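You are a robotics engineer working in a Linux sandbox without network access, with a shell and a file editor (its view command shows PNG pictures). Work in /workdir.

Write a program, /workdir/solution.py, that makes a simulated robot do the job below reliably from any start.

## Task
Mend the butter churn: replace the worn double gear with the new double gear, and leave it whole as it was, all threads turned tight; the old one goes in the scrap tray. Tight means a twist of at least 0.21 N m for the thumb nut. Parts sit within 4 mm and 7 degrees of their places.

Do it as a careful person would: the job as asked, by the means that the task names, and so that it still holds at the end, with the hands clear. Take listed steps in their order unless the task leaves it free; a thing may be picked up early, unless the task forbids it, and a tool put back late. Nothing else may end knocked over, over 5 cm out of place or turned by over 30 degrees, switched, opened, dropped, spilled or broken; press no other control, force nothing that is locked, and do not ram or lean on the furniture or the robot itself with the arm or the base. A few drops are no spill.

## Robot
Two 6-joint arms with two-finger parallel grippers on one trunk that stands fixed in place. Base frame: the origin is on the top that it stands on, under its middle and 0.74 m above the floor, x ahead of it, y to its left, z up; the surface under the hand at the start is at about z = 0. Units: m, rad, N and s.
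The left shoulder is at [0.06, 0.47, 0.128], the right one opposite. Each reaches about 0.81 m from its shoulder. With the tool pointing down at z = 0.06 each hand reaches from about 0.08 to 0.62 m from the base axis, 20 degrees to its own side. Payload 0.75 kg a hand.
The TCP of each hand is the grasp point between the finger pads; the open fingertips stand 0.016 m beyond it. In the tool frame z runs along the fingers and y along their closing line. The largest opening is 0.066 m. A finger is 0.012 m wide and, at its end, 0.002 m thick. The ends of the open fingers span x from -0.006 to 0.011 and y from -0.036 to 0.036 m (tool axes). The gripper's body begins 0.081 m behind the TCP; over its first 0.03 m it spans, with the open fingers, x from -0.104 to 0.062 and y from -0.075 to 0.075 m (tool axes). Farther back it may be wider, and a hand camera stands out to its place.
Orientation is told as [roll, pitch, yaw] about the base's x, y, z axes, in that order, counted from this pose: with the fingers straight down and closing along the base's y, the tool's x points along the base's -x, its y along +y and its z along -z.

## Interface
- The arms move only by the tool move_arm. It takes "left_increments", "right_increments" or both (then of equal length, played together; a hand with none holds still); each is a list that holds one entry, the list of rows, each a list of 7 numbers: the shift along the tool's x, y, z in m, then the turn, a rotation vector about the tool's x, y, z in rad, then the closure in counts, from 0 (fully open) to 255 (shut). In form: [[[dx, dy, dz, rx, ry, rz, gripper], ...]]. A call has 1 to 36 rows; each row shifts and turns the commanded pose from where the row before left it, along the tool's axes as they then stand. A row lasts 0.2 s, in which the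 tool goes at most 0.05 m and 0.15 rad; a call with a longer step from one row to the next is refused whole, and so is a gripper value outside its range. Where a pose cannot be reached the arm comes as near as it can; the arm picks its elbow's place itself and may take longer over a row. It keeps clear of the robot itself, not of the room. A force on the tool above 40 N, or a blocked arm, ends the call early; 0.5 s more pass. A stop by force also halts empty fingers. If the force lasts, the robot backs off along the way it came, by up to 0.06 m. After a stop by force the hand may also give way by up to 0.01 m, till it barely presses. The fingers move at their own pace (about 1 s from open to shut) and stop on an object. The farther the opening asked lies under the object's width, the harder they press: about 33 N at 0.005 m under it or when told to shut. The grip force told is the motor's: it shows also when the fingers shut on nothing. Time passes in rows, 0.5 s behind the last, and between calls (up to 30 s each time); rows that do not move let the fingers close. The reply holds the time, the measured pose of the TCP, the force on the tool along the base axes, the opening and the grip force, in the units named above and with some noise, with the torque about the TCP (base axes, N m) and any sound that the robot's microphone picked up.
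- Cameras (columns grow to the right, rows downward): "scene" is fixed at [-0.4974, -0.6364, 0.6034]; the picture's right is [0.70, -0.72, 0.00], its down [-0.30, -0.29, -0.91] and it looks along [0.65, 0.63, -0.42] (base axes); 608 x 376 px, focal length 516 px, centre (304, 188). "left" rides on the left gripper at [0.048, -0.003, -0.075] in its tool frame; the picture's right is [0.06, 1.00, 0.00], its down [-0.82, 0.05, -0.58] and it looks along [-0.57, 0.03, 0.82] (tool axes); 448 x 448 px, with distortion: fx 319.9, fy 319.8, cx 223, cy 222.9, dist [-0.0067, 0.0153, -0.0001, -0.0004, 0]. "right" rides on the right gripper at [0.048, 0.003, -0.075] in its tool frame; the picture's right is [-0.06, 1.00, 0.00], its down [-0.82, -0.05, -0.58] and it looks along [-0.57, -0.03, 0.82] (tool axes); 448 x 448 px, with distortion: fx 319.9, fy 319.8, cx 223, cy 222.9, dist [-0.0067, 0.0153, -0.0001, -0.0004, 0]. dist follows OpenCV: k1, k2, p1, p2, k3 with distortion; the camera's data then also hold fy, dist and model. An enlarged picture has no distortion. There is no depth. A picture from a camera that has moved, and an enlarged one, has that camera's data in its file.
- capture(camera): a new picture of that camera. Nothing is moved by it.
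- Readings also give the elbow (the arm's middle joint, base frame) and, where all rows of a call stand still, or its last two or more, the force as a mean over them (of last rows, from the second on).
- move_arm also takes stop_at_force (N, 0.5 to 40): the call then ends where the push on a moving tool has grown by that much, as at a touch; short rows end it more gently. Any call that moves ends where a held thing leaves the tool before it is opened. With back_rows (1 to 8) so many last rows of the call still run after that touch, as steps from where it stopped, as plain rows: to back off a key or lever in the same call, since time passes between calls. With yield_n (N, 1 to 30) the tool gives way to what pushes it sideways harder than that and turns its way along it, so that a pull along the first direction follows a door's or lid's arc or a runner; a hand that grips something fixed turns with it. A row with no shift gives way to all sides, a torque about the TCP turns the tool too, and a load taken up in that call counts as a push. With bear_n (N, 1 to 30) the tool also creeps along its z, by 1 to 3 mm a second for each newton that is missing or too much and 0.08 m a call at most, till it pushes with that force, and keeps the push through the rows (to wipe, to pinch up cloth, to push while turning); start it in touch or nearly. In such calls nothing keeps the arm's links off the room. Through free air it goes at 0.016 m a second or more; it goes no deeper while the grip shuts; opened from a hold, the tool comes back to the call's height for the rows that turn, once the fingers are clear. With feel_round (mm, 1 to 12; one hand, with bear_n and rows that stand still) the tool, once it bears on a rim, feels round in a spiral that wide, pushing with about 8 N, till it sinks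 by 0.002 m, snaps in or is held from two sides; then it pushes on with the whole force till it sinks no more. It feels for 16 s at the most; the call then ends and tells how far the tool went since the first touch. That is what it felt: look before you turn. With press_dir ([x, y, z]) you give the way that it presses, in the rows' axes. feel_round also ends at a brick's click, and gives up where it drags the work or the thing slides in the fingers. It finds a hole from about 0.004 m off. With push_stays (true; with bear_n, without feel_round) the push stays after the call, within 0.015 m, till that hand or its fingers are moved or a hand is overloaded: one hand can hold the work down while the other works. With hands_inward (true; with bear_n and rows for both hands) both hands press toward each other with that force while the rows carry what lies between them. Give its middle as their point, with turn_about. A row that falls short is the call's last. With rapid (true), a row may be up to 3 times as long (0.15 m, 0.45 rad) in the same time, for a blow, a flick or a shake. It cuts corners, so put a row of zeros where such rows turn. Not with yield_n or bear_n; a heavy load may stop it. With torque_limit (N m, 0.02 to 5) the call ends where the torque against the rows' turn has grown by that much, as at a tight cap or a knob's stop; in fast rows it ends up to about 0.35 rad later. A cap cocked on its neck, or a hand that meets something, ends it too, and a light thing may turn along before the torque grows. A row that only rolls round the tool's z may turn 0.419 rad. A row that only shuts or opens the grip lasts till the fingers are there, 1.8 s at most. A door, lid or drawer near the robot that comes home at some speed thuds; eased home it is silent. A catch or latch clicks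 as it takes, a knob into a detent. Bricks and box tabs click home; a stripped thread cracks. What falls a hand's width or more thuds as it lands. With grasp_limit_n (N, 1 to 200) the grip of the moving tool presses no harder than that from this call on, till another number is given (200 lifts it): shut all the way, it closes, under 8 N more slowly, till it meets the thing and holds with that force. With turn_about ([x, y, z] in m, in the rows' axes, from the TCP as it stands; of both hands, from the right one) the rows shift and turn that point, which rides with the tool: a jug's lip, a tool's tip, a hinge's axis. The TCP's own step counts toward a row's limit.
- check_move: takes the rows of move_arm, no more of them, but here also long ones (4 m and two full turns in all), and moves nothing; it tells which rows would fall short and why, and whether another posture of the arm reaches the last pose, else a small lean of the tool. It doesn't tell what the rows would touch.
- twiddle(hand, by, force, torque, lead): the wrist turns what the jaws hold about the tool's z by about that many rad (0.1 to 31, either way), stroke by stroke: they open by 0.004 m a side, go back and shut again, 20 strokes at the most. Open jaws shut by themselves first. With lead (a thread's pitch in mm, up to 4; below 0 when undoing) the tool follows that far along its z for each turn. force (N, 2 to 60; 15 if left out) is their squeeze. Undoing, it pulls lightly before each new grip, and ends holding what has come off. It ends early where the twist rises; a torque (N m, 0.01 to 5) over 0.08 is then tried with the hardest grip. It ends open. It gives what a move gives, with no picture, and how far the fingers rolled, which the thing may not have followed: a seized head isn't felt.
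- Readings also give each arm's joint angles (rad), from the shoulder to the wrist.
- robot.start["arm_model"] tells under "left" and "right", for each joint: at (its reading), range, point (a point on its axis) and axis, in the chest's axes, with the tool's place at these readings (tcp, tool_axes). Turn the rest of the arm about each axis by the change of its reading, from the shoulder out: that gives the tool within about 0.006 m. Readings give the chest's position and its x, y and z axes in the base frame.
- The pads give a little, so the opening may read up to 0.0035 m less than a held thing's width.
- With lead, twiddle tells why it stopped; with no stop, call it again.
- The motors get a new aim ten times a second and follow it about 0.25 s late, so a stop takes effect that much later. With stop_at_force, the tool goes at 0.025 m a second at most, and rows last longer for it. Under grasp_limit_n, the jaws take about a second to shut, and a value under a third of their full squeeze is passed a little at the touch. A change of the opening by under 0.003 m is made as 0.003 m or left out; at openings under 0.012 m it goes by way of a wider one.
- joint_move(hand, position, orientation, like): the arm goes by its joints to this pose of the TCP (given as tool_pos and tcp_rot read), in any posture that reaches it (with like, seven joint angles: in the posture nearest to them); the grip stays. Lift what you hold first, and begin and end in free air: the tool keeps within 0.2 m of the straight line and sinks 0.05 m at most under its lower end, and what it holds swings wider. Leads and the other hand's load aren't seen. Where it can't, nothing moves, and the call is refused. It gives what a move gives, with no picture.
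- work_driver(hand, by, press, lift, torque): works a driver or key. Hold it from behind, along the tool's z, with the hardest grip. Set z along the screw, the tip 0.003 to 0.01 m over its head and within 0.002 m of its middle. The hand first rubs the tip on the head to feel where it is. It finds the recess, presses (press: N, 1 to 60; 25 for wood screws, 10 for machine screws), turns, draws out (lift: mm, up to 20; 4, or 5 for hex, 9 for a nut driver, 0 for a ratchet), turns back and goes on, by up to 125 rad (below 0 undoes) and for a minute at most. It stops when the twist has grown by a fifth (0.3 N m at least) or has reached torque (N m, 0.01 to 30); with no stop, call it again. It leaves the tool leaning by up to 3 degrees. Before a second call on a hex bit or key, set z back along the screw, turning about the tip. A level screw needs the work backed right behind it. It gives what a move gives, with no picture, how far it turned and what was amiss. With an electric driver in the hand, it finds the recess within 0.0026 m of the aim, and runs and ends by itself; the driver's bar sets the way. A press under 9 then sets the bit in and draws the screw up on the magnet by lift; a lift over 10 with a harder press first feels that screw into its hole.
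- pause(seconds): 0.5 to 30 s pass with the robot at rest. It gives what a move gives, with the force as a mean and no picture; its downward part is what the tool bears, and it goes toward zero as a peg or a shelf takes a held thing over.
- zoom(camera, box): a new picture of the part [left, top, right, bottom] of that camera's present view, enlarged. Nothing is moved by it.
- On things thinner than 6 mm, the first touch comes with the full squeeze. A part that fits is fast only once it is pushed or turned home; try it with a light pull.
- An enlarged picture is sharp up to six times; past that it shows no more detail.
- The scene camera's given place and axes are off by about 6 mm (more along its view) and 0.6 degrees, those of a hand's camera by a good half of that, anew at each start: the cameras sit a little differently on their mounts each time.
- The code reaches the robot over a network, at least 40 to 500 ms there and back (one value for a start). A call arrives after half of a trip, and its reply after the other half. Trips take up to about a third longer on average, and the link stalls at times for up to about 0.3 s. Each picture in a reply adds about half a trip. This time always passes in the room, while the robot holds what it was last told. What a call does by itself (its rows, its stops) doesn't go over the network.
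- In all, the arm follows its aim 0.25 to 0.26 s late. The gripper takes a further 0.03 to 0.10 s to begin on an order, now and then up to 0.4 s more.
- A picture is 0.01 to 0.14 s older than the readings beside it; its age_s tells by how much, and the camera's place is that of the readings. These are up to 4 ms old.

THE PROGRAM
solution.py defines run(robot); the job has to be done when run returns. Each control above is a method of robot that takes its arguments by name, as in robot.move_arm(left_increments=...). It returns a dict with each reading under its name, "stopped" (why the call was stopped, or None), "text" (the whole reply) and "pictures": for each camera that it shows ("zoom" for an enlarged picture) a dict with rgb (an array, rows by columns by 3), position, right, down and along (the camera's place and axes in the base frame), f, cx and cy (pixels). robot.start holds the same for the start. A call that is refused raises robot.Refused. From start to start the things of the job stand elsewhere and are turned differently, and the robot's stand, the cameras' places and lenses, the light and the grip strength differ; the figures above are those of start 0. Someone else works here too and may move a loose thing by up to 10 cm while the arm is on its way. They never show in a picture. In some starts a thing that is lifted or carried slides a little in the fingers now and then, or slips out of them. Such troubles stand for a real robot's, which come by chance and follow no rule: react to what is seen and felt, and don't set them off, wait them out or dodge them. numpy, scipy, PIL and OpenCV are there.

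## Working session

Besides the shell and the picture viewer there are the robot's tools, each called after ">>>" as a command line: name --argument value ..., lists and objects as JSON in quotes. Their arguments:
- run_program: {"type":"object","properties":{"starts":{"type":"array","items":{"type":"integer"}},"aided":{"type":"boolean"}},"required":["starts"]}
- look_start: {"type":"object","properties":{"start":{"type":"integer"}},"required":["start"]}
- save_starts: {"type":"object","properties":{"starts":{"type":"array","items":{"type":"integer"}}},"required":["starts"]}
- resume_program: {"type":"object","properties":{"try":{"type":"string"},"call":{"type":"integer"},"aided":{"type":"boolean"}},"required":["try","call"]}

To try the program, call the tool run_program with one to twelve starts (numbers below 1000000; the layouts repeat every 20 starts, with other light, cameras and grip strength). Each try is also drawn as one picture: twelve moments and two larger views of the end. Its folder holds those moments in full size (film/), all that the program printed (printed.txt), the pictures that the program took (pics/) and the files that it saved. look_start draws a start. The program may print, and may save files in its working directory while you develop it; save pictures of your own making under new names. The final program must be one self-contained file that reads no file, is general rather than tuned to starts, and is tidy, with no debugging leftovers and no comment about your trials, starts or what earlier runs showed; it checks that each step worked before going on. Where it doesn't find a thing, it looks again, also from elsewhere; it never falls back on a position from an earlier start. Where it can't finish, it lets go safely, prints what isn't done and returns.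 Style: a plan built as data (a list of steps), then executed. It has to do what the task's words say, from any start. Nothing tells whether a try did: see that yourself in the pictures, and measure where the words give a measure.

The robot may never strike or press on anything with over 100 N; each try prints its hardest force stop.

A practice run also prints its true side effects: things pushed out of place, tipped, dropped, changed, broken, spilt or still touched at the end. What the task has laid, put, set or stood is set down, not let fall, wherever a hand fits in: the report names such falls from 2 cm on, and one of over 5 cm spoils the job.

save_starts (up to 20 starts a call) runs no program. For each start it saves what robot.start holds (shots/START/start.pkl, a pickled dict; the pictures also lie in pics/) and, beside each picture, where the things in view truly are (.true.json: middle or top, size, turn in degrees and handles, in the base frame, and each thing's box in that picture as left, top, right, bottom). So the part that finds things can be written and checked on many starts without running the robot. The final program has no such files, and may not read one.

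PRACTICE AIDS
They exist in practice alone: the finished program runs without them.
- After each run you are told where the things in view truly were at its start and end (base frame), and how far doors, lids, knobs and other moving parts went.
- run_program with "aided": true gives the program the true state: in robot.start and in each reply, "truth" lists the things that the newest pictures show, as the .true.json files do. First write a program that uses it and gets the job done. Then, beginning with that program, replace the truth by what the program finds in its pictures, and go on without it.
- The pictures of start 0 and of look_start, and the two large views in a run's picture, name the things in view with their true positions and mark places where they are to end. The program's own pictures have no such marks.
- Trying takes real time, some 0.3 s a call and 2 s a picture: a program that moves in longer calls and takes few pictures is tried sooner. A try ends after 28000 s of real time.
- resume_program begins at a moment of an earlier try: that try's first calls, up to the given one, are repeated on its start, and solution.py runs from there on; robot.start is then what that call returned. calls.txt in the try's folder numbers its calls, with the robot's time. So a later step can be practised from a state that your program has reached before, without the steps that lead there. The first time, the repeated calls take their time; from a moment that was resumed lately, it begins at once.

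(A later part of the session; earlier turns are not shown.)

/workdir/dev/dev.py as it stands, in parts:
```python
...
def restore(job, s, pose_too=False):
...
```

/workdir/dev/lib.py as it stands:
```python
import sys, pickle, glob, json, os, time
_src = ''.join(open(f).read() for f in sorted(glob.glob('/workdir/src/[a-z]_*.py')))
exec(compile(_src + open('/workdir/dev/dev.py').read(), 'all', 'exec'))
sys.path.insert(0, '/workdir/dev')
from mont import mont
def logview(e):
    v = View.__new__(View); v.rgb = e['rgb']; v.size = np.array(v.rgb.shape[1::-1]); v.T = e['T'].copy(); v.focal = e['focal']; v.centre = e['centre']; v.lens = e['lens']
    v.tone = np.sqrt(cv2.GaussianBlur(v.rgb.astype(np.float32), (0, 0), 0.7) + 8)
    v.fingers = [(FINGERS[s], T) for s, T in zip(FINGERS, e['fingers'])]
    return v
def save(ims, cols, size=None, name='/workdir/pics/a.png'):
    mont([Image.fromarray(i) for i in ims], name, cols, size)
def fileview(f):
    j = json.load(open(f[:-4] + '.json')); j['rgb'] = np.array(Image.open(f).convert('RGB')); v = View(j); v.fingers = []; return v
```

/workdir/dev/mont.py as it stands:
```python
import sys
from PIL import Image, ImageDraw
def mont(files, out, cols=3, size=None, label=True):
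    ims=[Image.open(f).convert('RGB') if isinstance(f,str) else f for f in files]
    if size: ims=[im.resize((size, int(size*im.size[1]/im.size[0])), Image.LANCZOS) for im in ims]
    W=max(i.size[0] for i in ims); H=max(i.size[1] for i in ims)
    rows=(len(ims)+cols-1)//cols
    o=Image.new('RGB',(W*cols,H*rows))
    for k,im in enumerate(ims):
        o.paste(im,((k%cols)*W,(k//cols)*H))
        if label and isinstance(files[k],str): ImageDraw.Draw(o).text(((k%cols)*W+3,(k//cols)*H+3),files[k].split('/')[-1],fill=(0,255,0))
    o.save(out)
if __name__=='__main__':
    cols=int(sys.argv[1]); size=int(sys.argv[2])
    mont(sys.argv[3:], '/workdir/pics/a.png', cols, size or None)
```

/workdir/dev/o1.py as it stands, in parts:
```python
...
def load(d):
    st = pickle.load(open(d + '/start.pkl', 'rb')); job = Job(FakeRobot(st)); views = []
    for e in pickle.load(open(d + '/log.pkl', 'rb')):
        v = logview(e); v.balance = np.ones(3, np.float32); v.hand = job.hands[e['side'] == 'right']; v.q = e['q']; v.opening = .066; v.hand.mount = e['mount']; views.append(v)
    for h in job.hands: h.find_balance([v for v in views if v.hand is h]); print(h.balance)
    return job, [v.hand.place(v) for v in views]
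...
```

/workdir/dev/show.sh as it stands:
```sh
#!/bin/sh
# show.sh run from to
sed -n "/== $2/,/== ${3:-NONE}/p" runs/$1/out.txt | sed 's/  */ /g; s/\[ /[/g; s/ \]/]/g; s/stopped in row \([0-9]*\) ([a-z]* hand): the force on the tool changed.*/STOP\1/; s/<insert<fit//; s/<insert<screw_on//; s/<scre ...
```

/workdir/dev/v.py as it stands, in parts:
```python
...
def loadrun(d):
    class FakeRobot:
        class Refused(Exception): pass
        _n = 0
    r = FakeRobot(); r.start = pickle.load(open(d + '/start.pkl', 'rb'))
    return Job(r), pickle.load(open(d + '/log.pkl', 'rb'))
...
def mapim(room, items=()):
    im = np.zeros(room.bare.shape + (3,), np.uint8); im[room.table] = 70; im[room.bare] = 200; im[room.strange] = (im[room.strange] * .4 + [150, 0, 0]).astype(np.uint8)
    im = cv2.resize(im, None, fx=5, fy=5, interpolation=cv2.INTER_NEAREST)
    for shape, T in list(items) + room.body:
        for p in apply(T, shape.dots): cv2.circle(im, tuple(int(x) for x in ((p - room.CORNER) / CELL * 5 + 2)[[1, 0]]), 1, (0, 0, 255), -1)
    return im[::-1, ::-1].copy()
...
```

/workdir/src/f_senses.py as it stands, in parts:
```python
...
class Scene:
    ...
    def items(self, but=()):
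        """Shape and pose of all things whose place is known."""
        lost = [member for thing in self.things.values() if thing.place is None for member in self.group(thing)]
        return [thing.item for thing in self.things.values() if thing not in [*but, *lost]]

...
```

```bash
cd /workdir; W=210 sh dev/show.sh 024_start71 'lay_aside cap' | head -80; sed -n '/^bias/,/^==/p' runs/024_start71/out.txt
```

```text
== lay_aside cap from call 47
 l #48 t113 travel<rest<travel p [262.02 472.83 358.04] r-0.00 miss [2.03 2.94 -1.96 -1.59 0.26 -0.54] F [1.1 -0.2 0.2] Mz -0.01 w65.9 
 r #49 t119 travel<reach_for<take p [153.65 -30.15 243.71] r0.77 miss [-10.53 3.47 -5.29 -1.09 -1.15 0.42] F [1.4 3.3 1.9] Mz 0.02 w35.1 
 see[22] churn True 0.77/1194 change [0.5 0.05 -0.05 0.06 0.3 -0.21] tilt 0.3 z -0.1
 see[22] cap True 0.66/77 0.63/92 change [1.1 0.36 -1.89 -0.03 -0.21 -0.92] place [-0.34 1.11 -1.89 0.22 -0.02 -0.92]
 r #51 t121 go<reach_for<take p [166.14 -33.46 239.12] r0.76 miss [0.03 -0.15 0.07 -0.05 -0.02 0.31] F [-0.3 4.3 1.7] Mz -0.01 w35.1 
 r #52 t122 go<reach_for<take p [166.74 -33.62 221.75] r0.77 miss [0.63 -0.3 0.7 0.43 -0.01 -0.35] F [0.6 2. -0.7] Mz 0.00 w35.1 
 r #53 t124 grip<close_on<take p [166.74 -33.62 221.95] r0.77 miss F [0. 2.4 -0.1] Mz 0.00 w20.5 
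 r #54 t125 go<take<lay_aside p [166.38 -34.17 239.17] r0.77 miss [-0.36 -0.55 2.22 0.4 -0.08 -0.] F [-0.3 -2.1 -1.8] Mz -0.01 w20.3 
 r #56 t134 travel<bring<park p [-3.29 -296.16 63.68] r-1.59 miss [-0.51 4.68 2.78 0.37 -0.41 0.15] F [-0.2 -0.5 0.5] Mz 0.02 w20.3 
 see[23] cap True 0.72/116 0.72/117 change [-0.06 0.22 0.99 0.01 -0.09 0.06] tilt 0.6 z 43.8
 r #58 t137 go<touch_down<park p [-1.36 -300.97 27.75] r-1.61 miss [1.33 0.09 -1.18 0.15 -0.25 0.39] F [-0.5 0.5 0.2] Mz 0.01 w20.3 
 r #59 t139 go<touch_down<park p [-2.85 -300.99 18.15] r-1.59 miss [-0.16 0.06 7.23 -0.06 -0.29 0.] F [0.3 0.5 4.2] Mz -0.02 w20.0 
 r #60 t141 go<touch_down<park p [-3.48 -301.93 66.91] r-1.60 miss [-0.78 -0.87 6.99 0.09 0.39 -0.11] F [-0.1 -1. -1.8] Mz -0.01 w20.0 
lay_aside: the cap found no level place on the table
 r #61 t144 travel<bring<park p [97.24 -232.05 58.59] r-2.65 miss [-1. 0.25 -1.33 -0.25 0.05 0.3] F [-0.3 -0.2 1.2] Mz -0.02 w20.0 
 see[24] cap True 0.66/103 0.68/107 change [-0.01 -0.02 -0.13 0.22 -0.14 0.07] tilt 0.1 z 38.5
 r #63 t146 go<touch_down<park p [98.32 -232.16 32.14] r-2.66 miss [0.03 0.04 3.07 0.21 0.24 0.02] F [-0.3 0.8 1.] Mz -0.01 w20.0 
 r #64 t149 go<touch_down<park p [97.83 -232.53 18.26] r-2.66 miss [-0.47 -0.32 7.2 0.05 0.1 0.06] F [0. -1.3 0.5] Mz -0.01 w20.0 STOP10
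 r #65 t150 grip<let_go<park p [98.63 -233.19 18.18] r-2.65 miss F [0.6 -0.1 0.2] Mz -0.05 w35.1 
 r #66 t152 go<let_go<park p [98.65 -232.86 43.17] r-2.64 miss [0.02 0.33 -1.01 -0.64 -0.02 -0.23] F [0.8 -0.2 -2.1] Mz 0.01 w35.1 
 see[25] cap True 0.71/104 0.67/99 change [-0.2 0.09 -0.04 -0.09 -0.06 0.02] tilt 0.1 z -1.8
 done True real 70 cpu 2
== lay_aside crank from call 67
 r #69 t162 travel<reach_for<take p [162.9 -35.02 259.94] r1.27 miss [-2.43 -0.14 -0.19 -0.14 0.09 0.61] F [-0.9 -3.1 -1.3] Mz -0.01 w35.1 
 see[26] churn True 0.76/1081 change [-0.04 0.14 -0.36 0.15 0.05 0.11] tilt 0.4 z -0.4
 see[26] crank True 0.86/309 change [-0.08 0.03 0.4 0.02 -0. 0.1] place [-0.03 -0.09 0.4 0. 0.02 0.1]
 r #71 t163 go<reach_for<take p [165.49 -33.41 246.93] r1.28 miss [0.24 1.45 -5.24 -0.48 0.14 -0.3] F [1. 4.3 1.6] Mz 0.01 w35.1 
 r #72 t166 go<reach_for<take p [166.91 -35.59 204.9] r1.27 miss [1.65 -0.73 -1.07 -0.42 -0.13 -0.09] F [2.2 4.2 -0.2] Mz 0.02 w35.1 
 r #73 t167 go<settle<reach_for p [164.79 -34.35 205.63] r1.27 miss [-0.47 0.51 -0.34 -0.07 -0.23 0.19] F [1.9 2.5 0.] Mz -0.01 w35.1 
 r #74 t168 grip<close_on<take p [163.99 -34.46 205.9] r1.27 miss F [1.2 3.2 0.] Mz 0.01 w22.4 
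 r #75 t170 go<take<lay_aside p [163.78 -34.86 240.16] r1.27 miss [-0.21 -0.41 4.26 0.77 -0.21 -0.13] F [-0.6 -2.6 -2.4] Mz 0.03 w22.4 
 r #76 t178 travel<bring<park p [179.3 -250.45 61.47] r-1.61 miss [0.4 -1.03 2.54 0.07 -0.13 0.37] F [0.5 0.2 0.3] Mz 0.02 w22.4 
 see[27] crank True 0.84/421 change [-0.38 0.44 -0.21 0.75 0.46 -0.14] tilt 0.9 z 42.3
 r #78 t180 go<touch_down<park p [179.33 -250.28 27.58] r-1.59 miss [0.2 -0.68 -0.54 0.19 0.29 -0.29] F [-0.5 0.6 -0.8] Mz -0.03 w22.4 
 r #79 t182 go<touch_down<park p [178.14 -249.82 18.57] r-1.57 miss [-0.99 -0.22 8.44 -0.11 -0.1 -0.29] F [1. 0.4 0.1] Mz -0.03 w22.4 STOP7
 r #80 t183 grip<let_go<park p [178.14 -250.11 18.57] r-1.57 miss F [1. -0.4 0.3] Mz -0.01 w36.5 
 r #81 t185 go<let_go<park p [177.02 -250.92 71.86] r-1.57 miss [-1.12 -0.81 -0.91 -0.36 -0.08 0.04] F [0.3 0. -1.7] Mz -0.04 w36.5 
 see[28] crank True 0.83/300 change [-0.1 -0.01 0.24 0.55 0.69 0.17] tilt 0.7 z -0.3
 done True real 45 cpu 1
== lay_aside collar from call 82
 r #83 t193 travel<reach_for<take p [163.93 -34. 215.66] r0.21 miss [-0.06 -1.28 -1.82 -0.39 0.24 0.77] F [-0.1 2.4 0.9] Mz 0.01 w43.5 
 see[29] churn True 0.69/915 0.62/910 change [-0.04 0.11 0.19 -0.16 -0.01 -0.03] tilt 0.3 z -0.2
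 see[29] collar True 0.75/91 0.77/94 change [0.57 1.23 -1.26 -0.3 -0.18 0.25] place [-1.22 0.6 -1.26 0.17 -0.3 0.24]
 r #85 t194 go<reach_for<take p [165.22 -31.16 209.23] r0.22 miss [0.78 -0.04 0.83 0.23 -0.07 0.09] F [0.4 0.9 1.6] Mz 0.00 w43.5 
 r #86 t196 go<reach_for<take p [163.52 -30.08 194.73] r0.24 miss [-0.92 1.04 -0.27 -0.05 -0.16 -0.33] F [-0.3 1.1 1.7] Mz 0.02 w43.5 
 r #87 t197 go<settle<reach_for p [165.25 -30.83 194.68] r0.22 miss [0.81 0.29 -0.32 -0.16 0.18 0.17] F [0. 1.2 -0.2] Mz -0.06 w43.5 
 r #88 t198 grip<close_on<take p [163.87 -32.12 193.84] r0.19 miss F [-0.9 1.5 3.] Mz 0.26 w35.1 
 r #89 t199 grip<close_on<take p [164.86 -31.23 193.55] r0.21 miss F [0.2 3.5 1.3] Mz 0.01 w43.2 
 r #90 t201 go<close_on<take p [164.71 -32. 214.25] r0.21 miss [-0.15 -0.77 -0.7 -0. 0.01 -0.03] F [0. -3.5 -1.1] Mz 0.02 w43.2 
lay_aside: the collar was missed
 r #91 t203 travel<reach_for<take p [164.2 -31.86 210.88] r0.23 miss [-0.24 -0.73 -5.52 -0.53 0.06 -0.01] F [0.4 3.5 1.9] Mz 0.02 w43.2 
 see[30] churn True 0.72/1004 0.64/991 change [0.26 -0.1 0.24 -0.05 -0.02 0.05] tilt 0.3 z 0.0
 see[30] collar True 0.73/87 0.75/86 change [0.28 0.23 -0.43 0.32 -0.09 -0.27] place [-1.44 0.88 -1.69 0.27 0.01 -0.02]
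 r #93 t204 go<reach_for<take p [164.7 -30.16 209.81] r0.23 miss [-0.24 0.9 1.6 -0.27 0.04 -0.12] F [1. 4.4 1.3] Mz 0.03 w43.2 
 r #94 t206 go<reach_for<take p [165.35 -30.61 193.65] r0.23 miss [0.41 0.45 -1.17 0.13 -0.04 0.02] F [0.9 4.3 1.] Mz -0.01 w43.2 
 r #95 t207 grip<close_on<take p [163.97 -31.2 193.22] r0.19 miss F [0. 1.7 -0.1] Mz 0.42 w35.6 
 r #96 t208 grip<close_on<take p [164.05 -31.3 193.44] r0.23 miss F [0.1 1.4 -0.3] Mz -0.01 w42.4 
 r #97 t209 go<close_on<take p [164.2 -30.48 215.35] r0.23 miss [0.15 0.82 0.52 0.36 -0.04 -0.09] F [-0.1 -0.9 -1.] Mz 0.01 w42.4 
lay_aside: the collar was missed
 r #98 t211 travel<reach_for<take p [165.2 -32.3 218.84] r0.23 miss [0.26 -1.23 2.63 0.08 -0.01 -0.04] F [0.4 2.4 0.5] Mz -0.02 w42.4 
 see[31] churn True 0.73/960 0.65/956 change [-0.3 0.08 -0.4 0.03 0.1 -0.01] tilt 0.4 z -0.4
 see[31] collar True 0.76/94 change [-0.06 -0.1 0.04 -0.12 -0.1 -0.15] place [-1.35 0.82 -1.65 0.36 -0.11 -0.17]
 r #100 t213 go<reach_for<take p [164.41 -30.94 209.47] r0.23 miss [-0.23 0.13 1.62 0.27 -0.2 0.19] F [0.2 2.5 0.9] Mz -0.01 w42.4 
 r #101 t214 go<reach_for<take p [164.75 -31.41 194.62] r0.23 miss [0.11 -0.35 0.16 0.15 0.19 -0.24] F [0. 0.9 1.1] Mz 0.01 w42.4 
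 r #102 t216 grip<close_on<take p [163.86 -31.91 194.58] r0.20 miss F [0.2 -0.4 0.4] Mz 0.44 w35.4 
 r #103 t217 grip<close_on<take p [163.94 -31.7 194.39] r0.24 miss F [0.9 0.8 0.5] Mz 0.00 w43.2 
 r #104 t218 go<close_on<take p [163.98 -31.59 218.5] r0.24 miss [0.04 0.12 2.71 0.1 -0.04 -0.05] F [-1.3 -3.7 -2.] Mz 0.01 w43.2 
lay_aside: the collar was missed
 done False real 79 cpu 3
Not done: lay_aside collar; unscrew first nut; unscrew second nut; lay_aside bridge; lay_aside crank gear; scrap worn gear; fit new gear; fit crank gear; fit bridge; screw_on second nut; screw_on first nut; fit
bias
   [-0.51 -0.2   0.08  1.42 -1.72 -2.12  0.63  0.01 -0.05  0.02  0.1   0.03]
   [ 0.22  0.16 -0.41 -2.1  -1.08  2.2   0.4  -0.07 -0.23 -0.1   0.05  0.03]
   ('churn', array([162.04, -34.91,   0.  ]), -89)
   ('new gear', array([179.78, 125.36,   0.42]), 20)
   ('scrap tray', array([ 16.11, 162.17,  -3.81]), 61)
== reserve_room bridge from call 47
```

View /workdir/runs/024_start71/film.png

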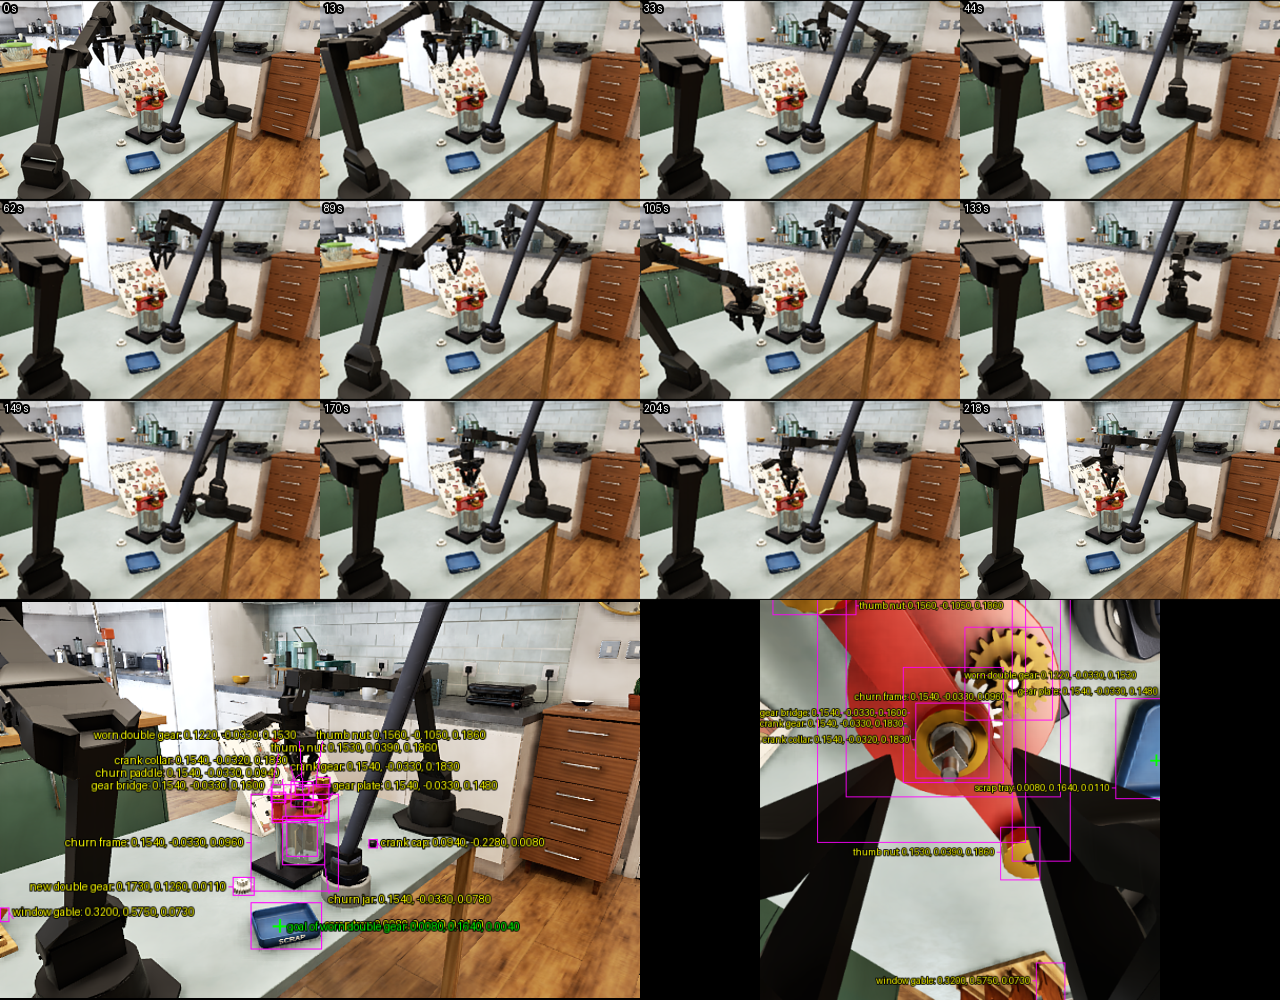

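```bash
cd /workdir && python3 dev/v.py runs/024_start71 2 760 22 29 && grep -n -E "^==|done|^[a-z_]+:" runs/024_start68/out.txt; W=200 sh dev/show.sh 024_start68 'unscrew first' | head -64;  sed -n '/^bias/,/^==/p' runs/024_start68/out.txt
```

```text
1:== look_round from call 1
39:   done True real 154 cpu 16
46:== reserve_room bridge from call 49
47:   done True real 0 cpu 0
48:== lay_aside cap from call 49
63:lay_aside: the cap found no level place on the table
71:   done True real 56 cpu 1
72:== lay_aside crank from call 69
90:   done True real 52 cpu 1
91:== lay_aside collar from call 85
106:   done True real 38 cpu 1
107:== unscrew first nut from call 98
455:unscrew: the first nut does not come off
805:unscrew: the first nut does not come off
1162:unscrew: the first nut does not come off
1163:   done False real 2826 cpu 21
1164:Not done: unscrew first nut; unscrew second nut; lay_aside bridge; lay_aside crank gear; scrap worn gear; fit new gear; fit crank gear; fit bridge; screw_on second nut; screw_on first nut; fit collar; fit crank; fit cap; rest
== unscrew first nut from call 98
 r #99 t244 travel<rest<travel p [262.5 -470. 360.6] r0.04 miss [2.59 -0. 0.61 -0.09 -0.13 0.27] F [-0.6 0.1 -0.8] Mz -0.02 w42.8 
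 l #100 t251 travel<reach_for<unscrew p [137.51 39.32 217.01] r0.02 miss [-0.21 -3.14 -6.95 1.11 -1.1 -0.4] F [0.2 -3.6 0.1] Mz -0.02 w43.0 
 see[32] churn True 0.86/1083 change [-0.54 -0.06 -0.18 0.28 -0.24 0.37] tilt 0.2 z -0.0
 see[32] first nut True 0.81/142 change [0.09 -0.09 -0.57 0.43 0.22 0.11] place [0.12 0.01 -0.57 0.11 0.47 0.11]
 l #102 t253 go<reach_for<unscrew p [135.94 41.6 214.89] r0.03 miss [-0.85 0.01 -0.37 0.34 -0.14 -0.36] F [0. -4.1 1.3] Mz -0.03 w43.0 
 l #103 t254 go<reach_for<unscrew p [137.15 42.09 200.29] r0.03 miss [0.36 0.5 0.53 -0.24 -0.13 0.06] F [-0.1 -3.3 0.6] Mz 0.01 w43.0 
 l #104 t255 grip<regrip<unscrew p [137.15 42.19 200.39] r0.03 miss F [0.8 -3.4 -0.4] Mz 0.00 w43.0 
 l #105 t257 regrip<unscrew p [137.48 40.8 199.24] r-2.78 miss F [-0.2 -0.9 -0.1] Mz 0.01 w43.0 
 see[33] churn True 0.93/418 change [-0.13 0.37 0.79 -0.64 -0.45 0.22] tilt 0.9 z 0.8
 see[33] first nut True 0.88/168 change [-0.02 0.02 0.04 -0.19 -0.14 -0.21] place [0.09 0. -0.53 0.09 0.24 -0.1]
 l #107 t259 go<settle<regrip p [136.25 43.22 198.99] r-2.77 miss [0.97 -1.07 -0.61 -0.15 0.03 0.32] F [0.5 -3.4 1.3] Mz 0.00 w43.0 
 l #108 t260 go<settle<regrip p [135.74 44.03 198.47] r-2.77 miss [0.46 -0.26 -1.13 -0.08 0. 0.03] F [1. -2.9 0.5] Mz 0.00 w43.0 
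 l #109 t261 grip<regrip<unscrew p [135.23 44.53 198.44] r-2.78 miss F [0.7 -6.6 -0.6] Mz 0.01 w28.3 
 l #110 t262 turn<unscrew p [135.15 44.35 198.63] r-2.72 miss F [1.3 -6.2 0.2] Mz -0.04 w28.3 
 l #111 t264 grip<regrip<unscrew p [135.15 43.65 198.08] r-2.71 miss F [-0.5 -1.3 0.6] Mz 0.01 w42.4 
 l #112 t265 regrip<unscrew p [133.49 45.16 198.37] r-3.06 miss F [0.7 -1.8 -0.5] Mz -0.03 w42.4 left hand out of reach, approached as far as the arm can: row 2 (row 2: joint 6 at its end (1 is at the
 see[34] churn True 0.91/471 change [0.24 0.08 -0.61 0.11 0.11 -0.09] tilt 0.7 z 0.2
 see[34] first nut True 0.90/182 change [-0.1 0.06 -0.16 -0.19 0.52 -0.66] place [-0.02 -0.04 -0.16 -0.43 0.44 -0.75]
 l #114 t267 go<settle<regrip p [132.4 45.07 201.13] r-3.06 miss [-3.66 0.47 1.57 0.21 -0.39 -0.11] F [0.2 1.1 -1.1] Mz 0.01 w42.4 
 l #115 t268 go<settle<regrip p [132.41 44.96 201.35] r-3.06 miss [-3.66 0.37 1.78 0.18 -0.28 -0.1] F [-0.9 1.6 -1.4] Mz -0.01 w42.4 left hand out of reach, approached as far as the arm can: row 1 (ro
 l #116 t269 go<settle<regrip p [135. 43.59 199.99] r-3.06 miss [-1.07 -1. 0.43 -0.38 0.05 0.46] F [0.8 -0.9 0.8] Mz 0.00 w42.4 
 l #117 t270 go<settle<regrip p [135. 43.69 199.79] r-3.06 miss [-1.07 -0.9 0.23 -0.38 0.05 0.46] F [0.5 -1.1 -0.1] Mz 0.03 w42.4 left hand out of reach, approached as far as the arm can: row 1 (row 1
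 l #118 t271 grip<regrip<unscrew p [136.12 43.88 199.87] r-3.06 miss F [-0.6 0.3 0.9] Mz 0.04 w29.0 
 l #119 t272 turn<unscrew p [136.12 43.88 199.87] r-3.06 miss F [0.5 -0.2 0.1] Mz 0.06 w29.0 left hand out of reach, approached as far as the arm can: row 1 (row 1: joint 6 at its end (1 is at the sho
 l #120 t273 grip<regrip<unscrew p [136.12 43.88 199.87] r-3.06 miss F [0.1 0. 0.] Mz 0.00 w43.0 
 l #121 t274 regrip<unscrew p [136.02 43.88 199.77] r-3.06 miss F [-0.9 -0.1 -0.6] Mz -0.01 w43.0 left hand out of reach, approached as far as the arm can: row 1 (row 1: joint 6 at its end (1 is at th
 see[35] churn True 0.92/488 change [-0.36 -0.2 -0.29 0.01 0.1 -0.18] tilt 0.7 z -0.1
 see[35] first nut True 0.87/168 change [-0.01 -0. 0.01 0.31 -0.27 -0.27] place [-0.02 -0.04 0.01 -0.03 0.5 -1.02]
 l #123 t276 grip<regrip<unscrew p [136.11 43.98 199.75] r-3.06 miss F [1.8 -1.2 0.3] Mz -0.02 w29.0 
 l #124 t277 turn<unscrew p [136.11 43.98 199.75] r-3.06 miss F [0.2 1.1 0.8] Mz 0.02 w29.0 left hand out of reach, approached as far as the arm can: row 1 (row 1: joint 6 at its end (1 is at the shou
 l #125 t278 grip<regrip<unscrew p [133.96 43.82 199.76] r-3.06 miss F [-0.1 0.2 0.1] Mz -0.02 w43.0 
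 l #126 t279 regrip<unscrew p [133.96 43.92 199.76] r-3.06 miss F [0. 0.2 -0.1] Mz -0.01 w43.0 left hand out of reach, approached as far as the arm can: row 1 (row 1: joint 6 at its end (1 is at the s
 see[36] churn True 0.91/470 change [-0.28 0.26 -0.01 -0.1 -0.01 0.05] tilt 0.7 z -0.1
 see[36] first nut True 0.81/161 change [-0.08 -0.06 0.15 0.16 0.29 0.55] place [-0.03 -0.15 0.17 -0.14 0.81 -0.47]
 l #128 t280 go<settle<regrip p [133.15 44.63 197.49] r-3.06 miss [-2.4 0.02 -2.1 0.27 -0.09 -0.03] F [0.3 3.8 -1.1] Mz 0.02 w43.0 
 l #129 t281 go<settle<regrip p [134.08 44.52 199.92] r-3.06 miss [-1.47 -0.09 0.33 0.13 -0.01 0.25] F [-0.5 0.2 -0.9] Mz -0.02 w43.0 
 l #130 t282 go<settle<regrip p [134.09 44.51 200.14] r-3.06 miss [-1.46 -0.09 0.55 0.1 0.1 0.26] F [-0.4 -0.9 -1.1] Mz 0.02 w43.0 left hand out of reach, approached as far as the arm can: row 1 (row 
 l #131 t283 go<settle<regrip p [135.48 44.31 200.11] r-3.06 miss [-0.06 -0.3 0.52 0.04 -0.33 0.25] F [0.6 -2.5 -0.3] Mz -0.01 w43.0 
 l #132 t285 grip<regrip<unscrew p [135.78 44.41 200.2] r-3.06 miss F [0.3 0. -0.5] Mz 0.05 w29.0 
 l #133 t286 turn<unscrew p [135.78 44.41 200.2] r-3.06 miss F [0.6 -0.7 0.6] Mz 0.00 w29.0 left hand out of reach, approached as far as the arm can: row 1 (row 1: joint 6 at its end (1 is at the shou
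 l #134 t287 grip<regrip<unscrew p [135.89 44. 200.14] r-3.06 miss F [0.4 -1.5 1.] Mz 0.03 w43.0 
 l #135 t288 regrip<unscrew p [135.89 44. 200.24] r-3.06 miss F [0.5 -1.6 -0.6] Mz 0.02 w43.0 left hand out of reach, approached as far as the arm can: row 1 (row 1: joint 6 at its end (1 is at the sh
 see[37] churn True 0.91/483 change [0.21 -0.17 -0.17 0.05 0.05 -0.08] tilt 0.7 z -0.3
 see[37] first nut True 0.91/175 change [0.05 -0.11 0.13 -0.1 -0.35 -0.42] place [0.09 -0.18 0.29 0.06 0.5 -0.9]
 l #137 t290 grip<regrip<unscrew p [135.89 44.1 200.33] r-3.06 miss F [1.1 -2.2 -0.1] Mz 0.02 w29.0 
 l #138 t291 turn<unscrew p [135.89 44.1 200.33] r-3.06 miss F [1.1 -3.1 -0.2] Mz 0.02 w29.0 left hand out of reach, approached as far as the arm can: row 1 (row 1: joint 6 at its end (1 is at the sho
 l #139 t292 grip<regrip<unscrew p [135.68 44.11 200.33] r-3.06 miss F [0.5 -0.7 -0.8] Mz -0.01 w43.0 
 l #140 t293 regrip<unscrew p [135.47 44.11 200.43] r-3.06 miss F [0.4 -1.2 0.2] Mz -0.01 w43.0 left hand out of reach, approached as far as the arm can: row 1 (row 1: joint 6 at its end (1 is at the 
 see[38] churn True 0.92/486 change [0.04 0.09 -0.02 0.04 -0.08 -0.] tilt 0.7 z -0.3
 see[38] first nut True 0.90/173 change [-0.03 -0.03 0.01 0. 0.05 -0.36] place [0.1 -0.23 0.3 0.02 0.54 -1.25]
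 l #142 t295 grip<regrip<unscrew p [135.88 44.31 200.52] r-3.06 miss F [1.1 -2.5 0.6] Mz -0.02 w29.0 
 l #143 t296 turn<unscrew p [135.88 44.31 200.52] r-3.06 miss F [1.6 -2.6 0.] Mz 0.01 w29.0 left hand out of reach, approached as far as the arm can: row 1 (row 1: joint 6 at its end (1 is at the shou
 l #144 t297 grip<regrip<unscrew p [133.93 44.24 200.42] r-3.06 miss F [1.2 -1.1 -0.4] Mz -0.01 w43.0 
 l #145 t298 regrip<unscrew p [133.83 44.24 200.52] r-3.06 miss F [0.7 -0.9 0.] Mz 0.00 w43.0 left hand out of reach, approached as far as the arm can: row 1 (row 1: joint 6 at its end (1 is at the sh
 see[39] churn True 0.92/472 change [-0.18 0.29 -0.3 -0.05 0.1 -0.04] tilt 0.7 z -0.6
 see[39] first nut True 0.87/172 change [0. -0.14 0.22 -0.11 0.04 0.55] place [0.2 -0.32 0.52 -0.08 0.48 -0.7]
 l #147 t300 go<settle<regrip p [133.63 44.94 199.28] r-3.06 miss [-2.09 0.26 -0.27 0.34 -0.24 0.] F [0.3 -2.6 1.9] Mz 0.00 w43.0 
 l #148 t301 go<settle<regrip p [133.31 43.84 197.84] r-3.06 miss [-2.4 -0.85 -1.7 -0. -0.27 0.03] F [0.7 -2.5 0.4] Mz -0.07 w43.0 
 l #149 t302 go<settle<regrip p [133.32 43.93 197.97] r-3.06 miss [-2.4 -0.75 -1.58 -0.13 -0.24 0.03] F [0. -2.2 0.1] Mz 0.00 w43.0 left hand out of reach, approached as far as the arm can: row 1 (row
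 l #150 t303 go<settle<regrip p [134.04 44.02 198.28] r-3.06 miss [-1.67 -0.66 -1.27 -0.14 -0.18 0.26] F [1. -1.9 -1.5] Mz 0.02 w43.0 
 l #151 t304 grip<regrip<unscrew p [135.8 44.39 198.58] r-3.06 miss F [0.2 -1.5 -0.4] Mz 0.01 w29.0 
 l #152 t305 turn<unscrew p [135.8 44.39 198.57] r-3.06 miss F [0.2 -1.3 0.7] Mz 0.00 w29.0 left hand out of reach, approached as far as the arm can: row 1 (row 1: joint 6 at its end (1 is at the shou
 l #153 t306 grip<regrip<unscrew p [135.4 44.29 198.8] r-3.06 miss F [1.2 0.1 -0.2] Mz 0.00 w43.0 
bias
   [ 0.31 -0.23 -0.07  1.94 -2.63 -0.68  0.62  0.18  0.09  0.12  0.13  0.01]
   [-0.58 -0.09 -0.38 -1.63  1.66 -2.29  0.47  0.05 -0.01 -0.05  0.15 -0.04]
   ('churn', array([183.38, -10.96,   0.  ]), -49)
   ('new gear', array([364.89, 120.54,   0.99]), -4)
   ('scrap tray', array([ 63.12, 243.6 , -10.9 ]), 106)
== reserve_room bridge from call 49
```

View /workdir/pics/a.png

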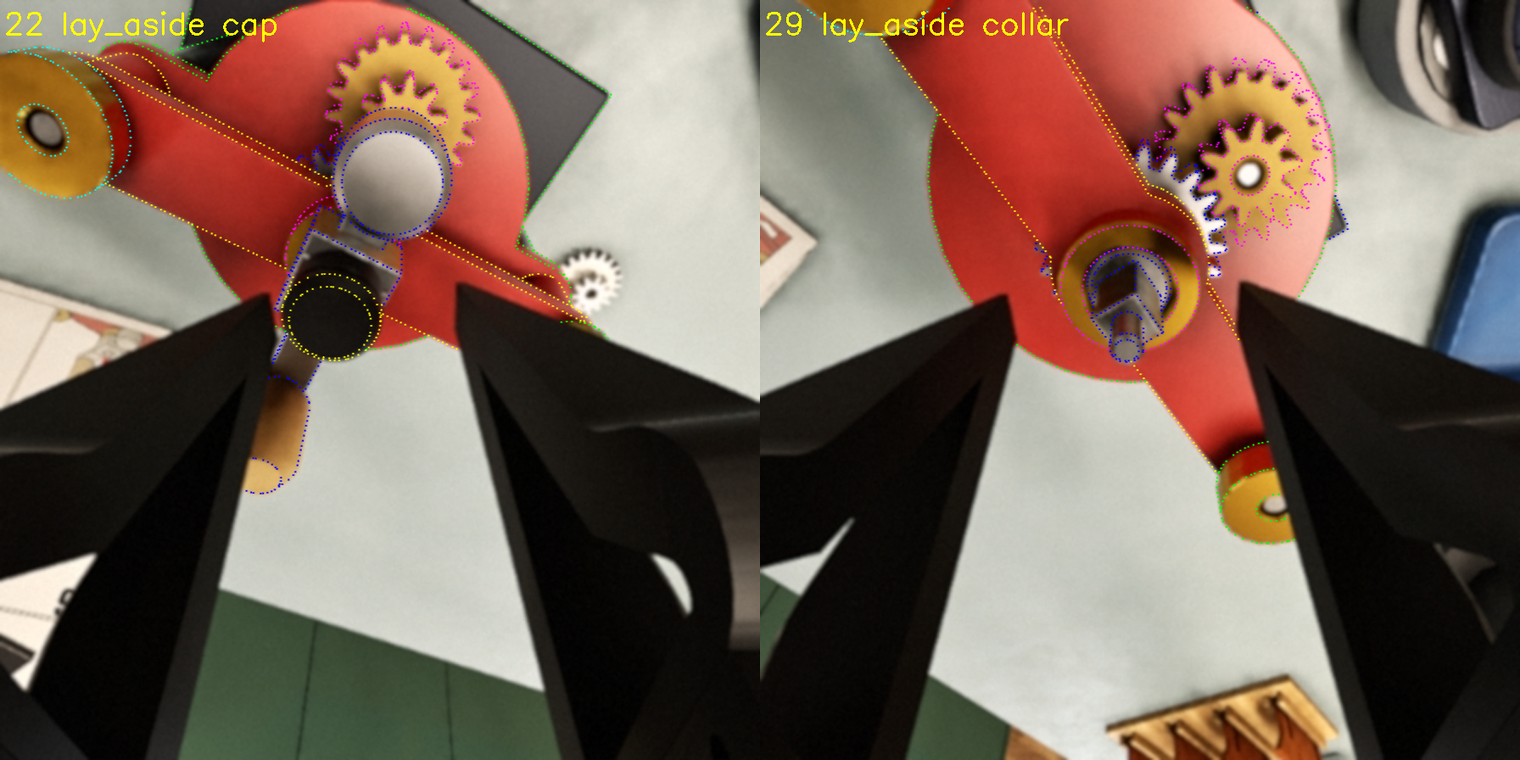

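```bash
cd /workdir && sed -n '/^bias/,/^==/p' runs/024_start60/out.txt; grep -E "^==|done|^[a-z_]+:" runs/024_start60/out.txt | cut -c1-100 | paste - - ; W=200 sh dev/show.sh 024_start60 'scrap worn' | sed -n '14,44p'; grep -B6 "no level" runs/024_start60/out.txt | sed 's/  */ /g' | cut -c1-200; grep -E "^==|done|^[a-z_]+:" runs/024_start65/out.txt | cut -c1-100
```

```text
bias
   [ 0.13 -0.69  1.3  -2.52  0.67  3.33  0.31  0.02  0.09  0.19  0.26 -0.05]
   [ 0.28  0.22 -0.52  0.34 -0.89 -0.83  0.52  0.1   0.01  0.01  0.2  -0.01]
   ('churn', array([  49.72, -196.13,    0.  ]), -58)
   ('new gear', array([125.51, -26.59,   0.57]), 15)
   ('scrap tray', array([ 89.11, 148.43,  -7.32]), 108)
== reserve_room bridge from call 48
== look_round from call 1	   done True real 161 cpu 17
== reserve_room bridge from call 48	   done True real 0 cpu 0
== lay_aside cap from call 48	   done True real 59 cpu 1
== lay_aside crank from call 65	   done True real 69 cpu 1
== lay_aside collar from call 81	lay_aside: the collar found no level place on the table
   done True real 86 cpu 2	== unscrew first nut from call 101
   done True real 796 cpu 6	== unscrew second nut from call 228
   done True real 407 cpu 2	== lay_aside bridge from call 295
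   done True real 57 cpu 1	== lay_aside crank gear from call 309
   done True real 53 cpu 1	== scrap worn gear from call 326
scrap: the worn gear does not come to rest in the tray	scrap: the worn gear does not come to rest in the tray
scrap: the worn gear does not come to rest in the tray	   done False real 134 cpu 5
Not done: scrap worn gear; fit new gear; fit crank gear; fit bridge; screw_on second nut; screw_on f	
 r #338 t734 grip<let_go<park p [171.35 52.33 33.35] r0.02 miss F [-0.3 -1.5 -0.2] Mz 0.00 w36.3 
 r #339 t736 go<let_go<park p [170.62 50.47 46.39] r0.02 miss [-0.72 -1.86 -9.66 -1.2 0.16 0.02] F [0.4 1.4 -0.5] Mz 0.02 w36.3 
 see[70] worn gear True 0.78/445 change [-0. -0. -1.36 0.55 -0.32 -0.] tilt 0.4 z -0.4
 r #341 t745 travel<rest<travel p [256.02 -472.55 361.48] r-0.02 miss [-3.87 -2.45 1.49 1.18 -0.83 0.46] F [1.1 0.1 2.1] Mz 0.03 w36.3 
 l #342 t753 travel<reach_for<take p [171.69 51.03 47.19] r0.74 miss [-0.57 3.27 -5.13 0.95 -0.4 0.27] F [-0.2 -0.5 1.4] Mz 0.01 w36.1 
 see[71] worn gear True 0.31/181 0.77/513 change [-1.91 3.43 0.69 -0.55 -0.21 0.24] tilt 0.3 z 0.3
 l #344 t756 go<reach_for<take p [171.06 52.52 39.71] r0.73 miss [0.81 1.03 -5.33 0.63 0.1 -0.11] F [1.3 -4.1 -1.5] Mz 0.01 w36.1 
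 l #345 t758 go<reach_for<take p [171.62 49.71 35.96] r0.73 miss [1.37 -1.78 5.62 -0.4 -0.18 -0.06] F [0.6 -0.2 0.5] Mz 0.02 w36.1 
 l #346 t759 go<settle<reach_for p [171.16 50.92 30.61] r0.73 miss [0.91 -0.57 0.28 -0.24 -0.13 -0.03] F [0.2 -0.5 1.1] Mz -0.02 w36.1 
 l #347 t761 go<settle<reach_for p [170.2 51.82 29.06] r0.73 miss [-0.05 0.33 -1.28 0.15 -0.05 -0.03] F [-0.8 0.3 0.6] Mz 0.04 w36.1 
 l #348 t762 grip<close_on<take p [170.1 51.92 28.96] r0.73 miss F [1.5 -0.5 3.5] Mz -0.03 w21.4 
 l #349 t764 go<take<fetch p [168. 53.72 38.03] r0.74 miss [-2.1 1.8 -5.94 0.68 0.26 0.31] F [0.5 0.1 -2.] Mz 0.01 w21.4 
 l #350 t769 travel<bring<scrap p [86.35 145.62 120.15] r-0.78 miss [-1.43 -1.13 4.84 -0.49 0.13 -0.5] F [0.6 -3.6 -0.9] Mz 0.01 w21.4 
 see[72] worn gear True 0.76/434 change [-0.15 -0.19 -0.28 0.21 -0.21 0.03] tilt 0.3 z 91.2
 see[72] scrap tray True 0.93/115 change [-1.09 2.08 0.54 2.2 0.69 0.14] tilt 0.2 z -6.8
 l #352 t774 go<touch_down<scrap p [87.91 149.26 35.56] r-0.77 miss [0.96 0.14 0.42 -0.15 -0.04 0.36] F [0.6 -0.8 1.6] Mz -0.03 w21.4 
 l #353 t776 go<touch_down<scrap p [87.48 150.76 32.13] r-0.77 miss [0.53 1.64 15. 0.06 -0.13 0.34] F [-0.2 -0.3 1.4] Mz 0.00 w21.4 STOP4
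 l #354 t778 go<touch_down<scrap p [85.87 151.58 63.33] r-0.77 miss [-1.08 2.46 -2.8 0.7 0.02 -0.01] F [0.6 0.4 -1.7] Mz 0.01 w21.4 
scrap: the worn gear does not come to rest in the tray
 l #355 t780 travel<bring<scrap p [88.76 149.81 116.59] r-0.78 miss [1.81 0.69 0.46 0.13 -0.11 -0.24] F [-0.3 -0.1 -1.1] Mz -0.01 w21.4 
 see[73] worn gear True 0.75/421 0.69/439 change [-0.02 -0.01 -0.13 0.28 -0.14 0.04] tilt 0.5 z 87.6
 see[73] scrap tray True 0.94/126 change [0.26 0.35 -0.26 0.02 -0.08 0.05] tilt 0.2 z -7.0
 l #357 t786 go<touch_down<scrap p [85.36 147.98 36.62] r-0.78 miss [-1.94 -1.63 1.61 -0.55 0.25 -0.17] F [-0.5 -0.2 1.2] Mz -0.01 w21.4 
 l #358 t788 go<touch_down<scrap p [86.9 148.37 32.05] r-0.77 miss [-0.4 -1.25 15.04 -0.36 -0.13 0.16] F [0.2 -1.2 0.2] Mz 0.01 w21.4 STOP5
 l #359 t790 go<touch_down<scrap p [86.75 149.81 63.15] r-0.77 miss [-0.55 0.2 -2.86 0.24 -0.03 0.25] F [0.3 -0.6 -2.9] Mz 0.03 w21.4 
scrap: the worn gear does not come to rest in the tray
 l #360 t792 travel<bring<scrap p [87.24 151.33 114.26] r-0.77 miss [-0.06 1.72 -1.75 0.34 -0.05 0.07] F [-0.7 -1.2 -0.9] Mz -0.02 w21.4 
 see[74] worn gear True 0.74/422 0.67/427 change [0.04 0.17 0.18 0.31 0.02 0.09] tilt 0.7 z 85.4
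 see[74] scrap tray True 0.92/124 change [0.05 -0.47 0.17 0.17 -0.05 -0.01] tilt 0.3 z -6.9
 l #362 t797 go<touch_down<scrap p [86.98 149.39 37.64] r-0.79 miss [-0.31 0.25 2.63 0.09 0.18 -0.51] F [0.2 -0.3 0.3] Mz -0.03 w21.4 
 l #363 t799 go<touch_down<scrap p [87.34 150.11 32.01] r-0.79 miss [0.04 0.98 15. -0.12 0.07 -0.26] F [-0.1 -0.7 0.4] Mz 0.00 w21.4 STOP6
 r #88 t240 go<take<lay_aside p [ 50.17 -194.08 236.15] r0.01 miss [-0.43 0.89 0.93 0.17 -0.04 -0.24] F [ 0.5 1.4 -2.3] Mz 0.03 w28.8 
 r #89 t246 travel<bring<park p [ -91.1 -359.53 60.6 ] r0.01 miss [ 0.51 -0.77 2.12 0.12 0.08 0.35] F [-0.2 0.1 1.6] Mz 0.01 w28.8 
 see[29] collar True 0.93/197 change [-0.3 0.35 -0.76 -0.91 -1.33 0.04] tilt 1.5 z 41.3
 r #91 t248 go<touch_down<park p [ -90.9 -359.73 60.3 ] r0.01 miss [-0.04 -0.31 32.01 -0.79 -1.26 0.39] F [-0.6 0. 0.8] Mz -0.05 w28.8 right hand out of reach, approached as far as the arm can: row 1 
 r #92 t250 go<touch_down<park p [ -90.8 -359.83 60.2 ] r0.01 miss [ 0.06 -0.41 49.91 -0.79 -1.26 0.39] F [-0.2 0.6 1.7] Mz 0.05 w28.8 right hand out of reach, approached as far as the arm can: row 1 
 r #93 t251 go<touch_down<park p [ -90.8 -359.83 60.09] r0.01 miss [ 0.06 -0.41 0.8 -0.86 -1.35 0.39] F [0.4 0.1 1. ] Mz -0.02 w28.8 
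lay_aside: the collar found no level place on the table
== look_round from call 1
   done True real 125 cpu 16
== reserve_room bridge from call 47
   done True real 0 cpu 0
== lay_aside cap from call 47
   done True real 52 cpu 1
== lay_aside crank from call 61
   done True real 56 cpu 7
== lay_aside collar from call 76
   done True real 73 cpu 14
== unscrew first nut from call 89
unscrew: there is no room on the table for the first nut
unscrew: there is no room on the table for the first nut
unscrew: there is no room on the table for the first nut
   done False real 1676 cpu 1236
Not done: unscrew first nut; unscrew second nut; lay_aside bridge; lay_aside crank gear; scrap worn 
```

```bash
cd /workdir && cat dev/sim.py dev/lib.py; python3 - <<'E'
exec(open('/workdir/dev/v.py').read().split("if __name__")[0])
import glob
ims=[]
for r in ('024_start60','024_start65'):
    job,L=loadrun('runs/'+r); s=pickle.load(open(sorted(glob.glob('runs/%s/state_*.pkl'%r))[-1],'rb')); restore(job,s,True)
    ims.append(mapim(job.room, job.items()+[(p.shape,T) for p,T in job.reserved.items()]))
Image.fromarray(np.vstack(ims)).save('pics/b.png')
E
```

```text
"""offline dry run of the plan after look_round, with ideal arms and blind trust"""
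exec(open('/workdir/dev/v.py').read().split("if __name__")[0])
VERB=os.environ.get('V')
def dry(d):
    job,L=loadrun(d); DEV['job']=job
    restore(job,pickle.load(open(sorted(glob.glob(d+'/state_*'))[1],'rb')),True)
    out=[]; worst=[1,'']; cnt=[0,0]
    def follow(self,path,step=.035,touching=False,**how):
        cnt[0]+=1
        if not touching and 'stop_at_force' not in how and step>.02:
            env=job.envelope(self); c=min(env.of_arm(q) for q in path[:-3] or path)
            c0=min(env.of_arm(self.q),env.of_arm(path[-1]))
            if c<min(c0-.004,.012): out.append('[route %.0f<%.0f]'%(c*1e3,c0*1e3))
        self.q=path[-1].copy()
        if touching: self.q=self.solve(raised(self.T,.009 if how['stop_at_force']==4 else .006),self.q)
        self.aim=self.q.copy(); return not touching
    def send(self,rows,**how):
        cnt[0]+=1
        if any(r[5] for r in rows): self.q=self.aim.copy()
        self.opening=MAX_OPENING*(1-self.closure/255)
        if self.closure==255: self.opening=min((p for p in job.things.values() if isinstance(p,Part)),key=lambda p:length(apply(p.T,(p.tips+FINGER_TIP)*UP)-self.T[:3,3])).width
        return 'torque_limit' not in how
    Hand.follow,Hand.send=follow,send
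    def look(self): cnt[1]+=1
    Hand.look=look
    Scene.see=lambda self,view,thing: True
    def tighten(self,hand):
        for n in job.things.values():
            if 'nut' in n.name and n.on is job.churn: n.place=n.seat.copy()
        return True
    Job.tighten=tighten
    def close_on(self,hand,part):
        env=self.envelope(hand,[part,*(self.group(self.churn) if part.on is self.churn else ())],part.opening)
        out.append('%s%.0f'%(hand.side[0].upper(),env.of_arm(hand.q)*1e3)); _close(self,hand,part)
    Job.close_on=close_on
    def roll_range(self,hand):
        r=_rr(self,hand); out.append('roll %.1f'%(r[1]-r[0])); return r
    Job.roll_range=roll_range
    ims=[]; line=[]
    for step in PLAN[1:]:
        t=time.time(); out.clear()
        try: getattr(job,step[0])(*step[1:])
        except Failed as e: out.append('FAIL '+str(e)); line.append(' '.join([step[-1]]+out)); break
        line.append(' '.join([step[-1]]+out)+(' (%.0fs)'%(time.time()-t) if time.time()-t>4 else ''))
        if step[0]=='scrap': ims.append(mapim(job.room,job.items()))
    print(d,cnt,' | '.join(line),flush=True)
    return ims[0] if ims else mapim(job.room,job.items())
_close,_rr=Job.close_on,Job.roll_range
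if __name__=='__main__':
    from multiprocessing import Pool
    ims=Pool(2).map(dry,sys.argv[1:])
    save([i[40:460,100:720] for i in ims],4,465,'/workdir/pics/b.png')
import sys, pickle, glob, json, os, time
_src = ''.join(open(f).read() for f in sorted(glob.glob('/workdir/src/[a-z]_*.py')))
exec(compile(_src + open('/workdir/dev/dev.py').read(), 'all', 'exec'))
sys.path.insert(0, '/workdir/dev')
from mont import mont
def logview(e):
    v = View.__new__(View); v.rgb = e['rgb']; v.size = np.array(v.rgb.shape[1::-1]); v.T = e['T'].copy(); v.focal = e['focal']; v.centre = e['centre']; v.lens = e['lens']
    v.tone = np.sqrt(cv2.GaussianBlur(v.rgb.astype(np.float32), (0, 0), 0.7) + 8)
    v.fingers = [(FINGERS[s], T) for s, T in zip(FINGERS, e['fingers'])]
    return v
def save(ims, cols, size=None, name='/workdir/pics/a.png'):
    mont([Image.fromarray(i) for i in ims], name, cols, size)
def fileview(f):
    j = json.load(open(f[:-4] + '.json')); j['rgb'] = np.array(Image.open(f).convert('RGB')); v = View(j); v.fingers = []; return v
```

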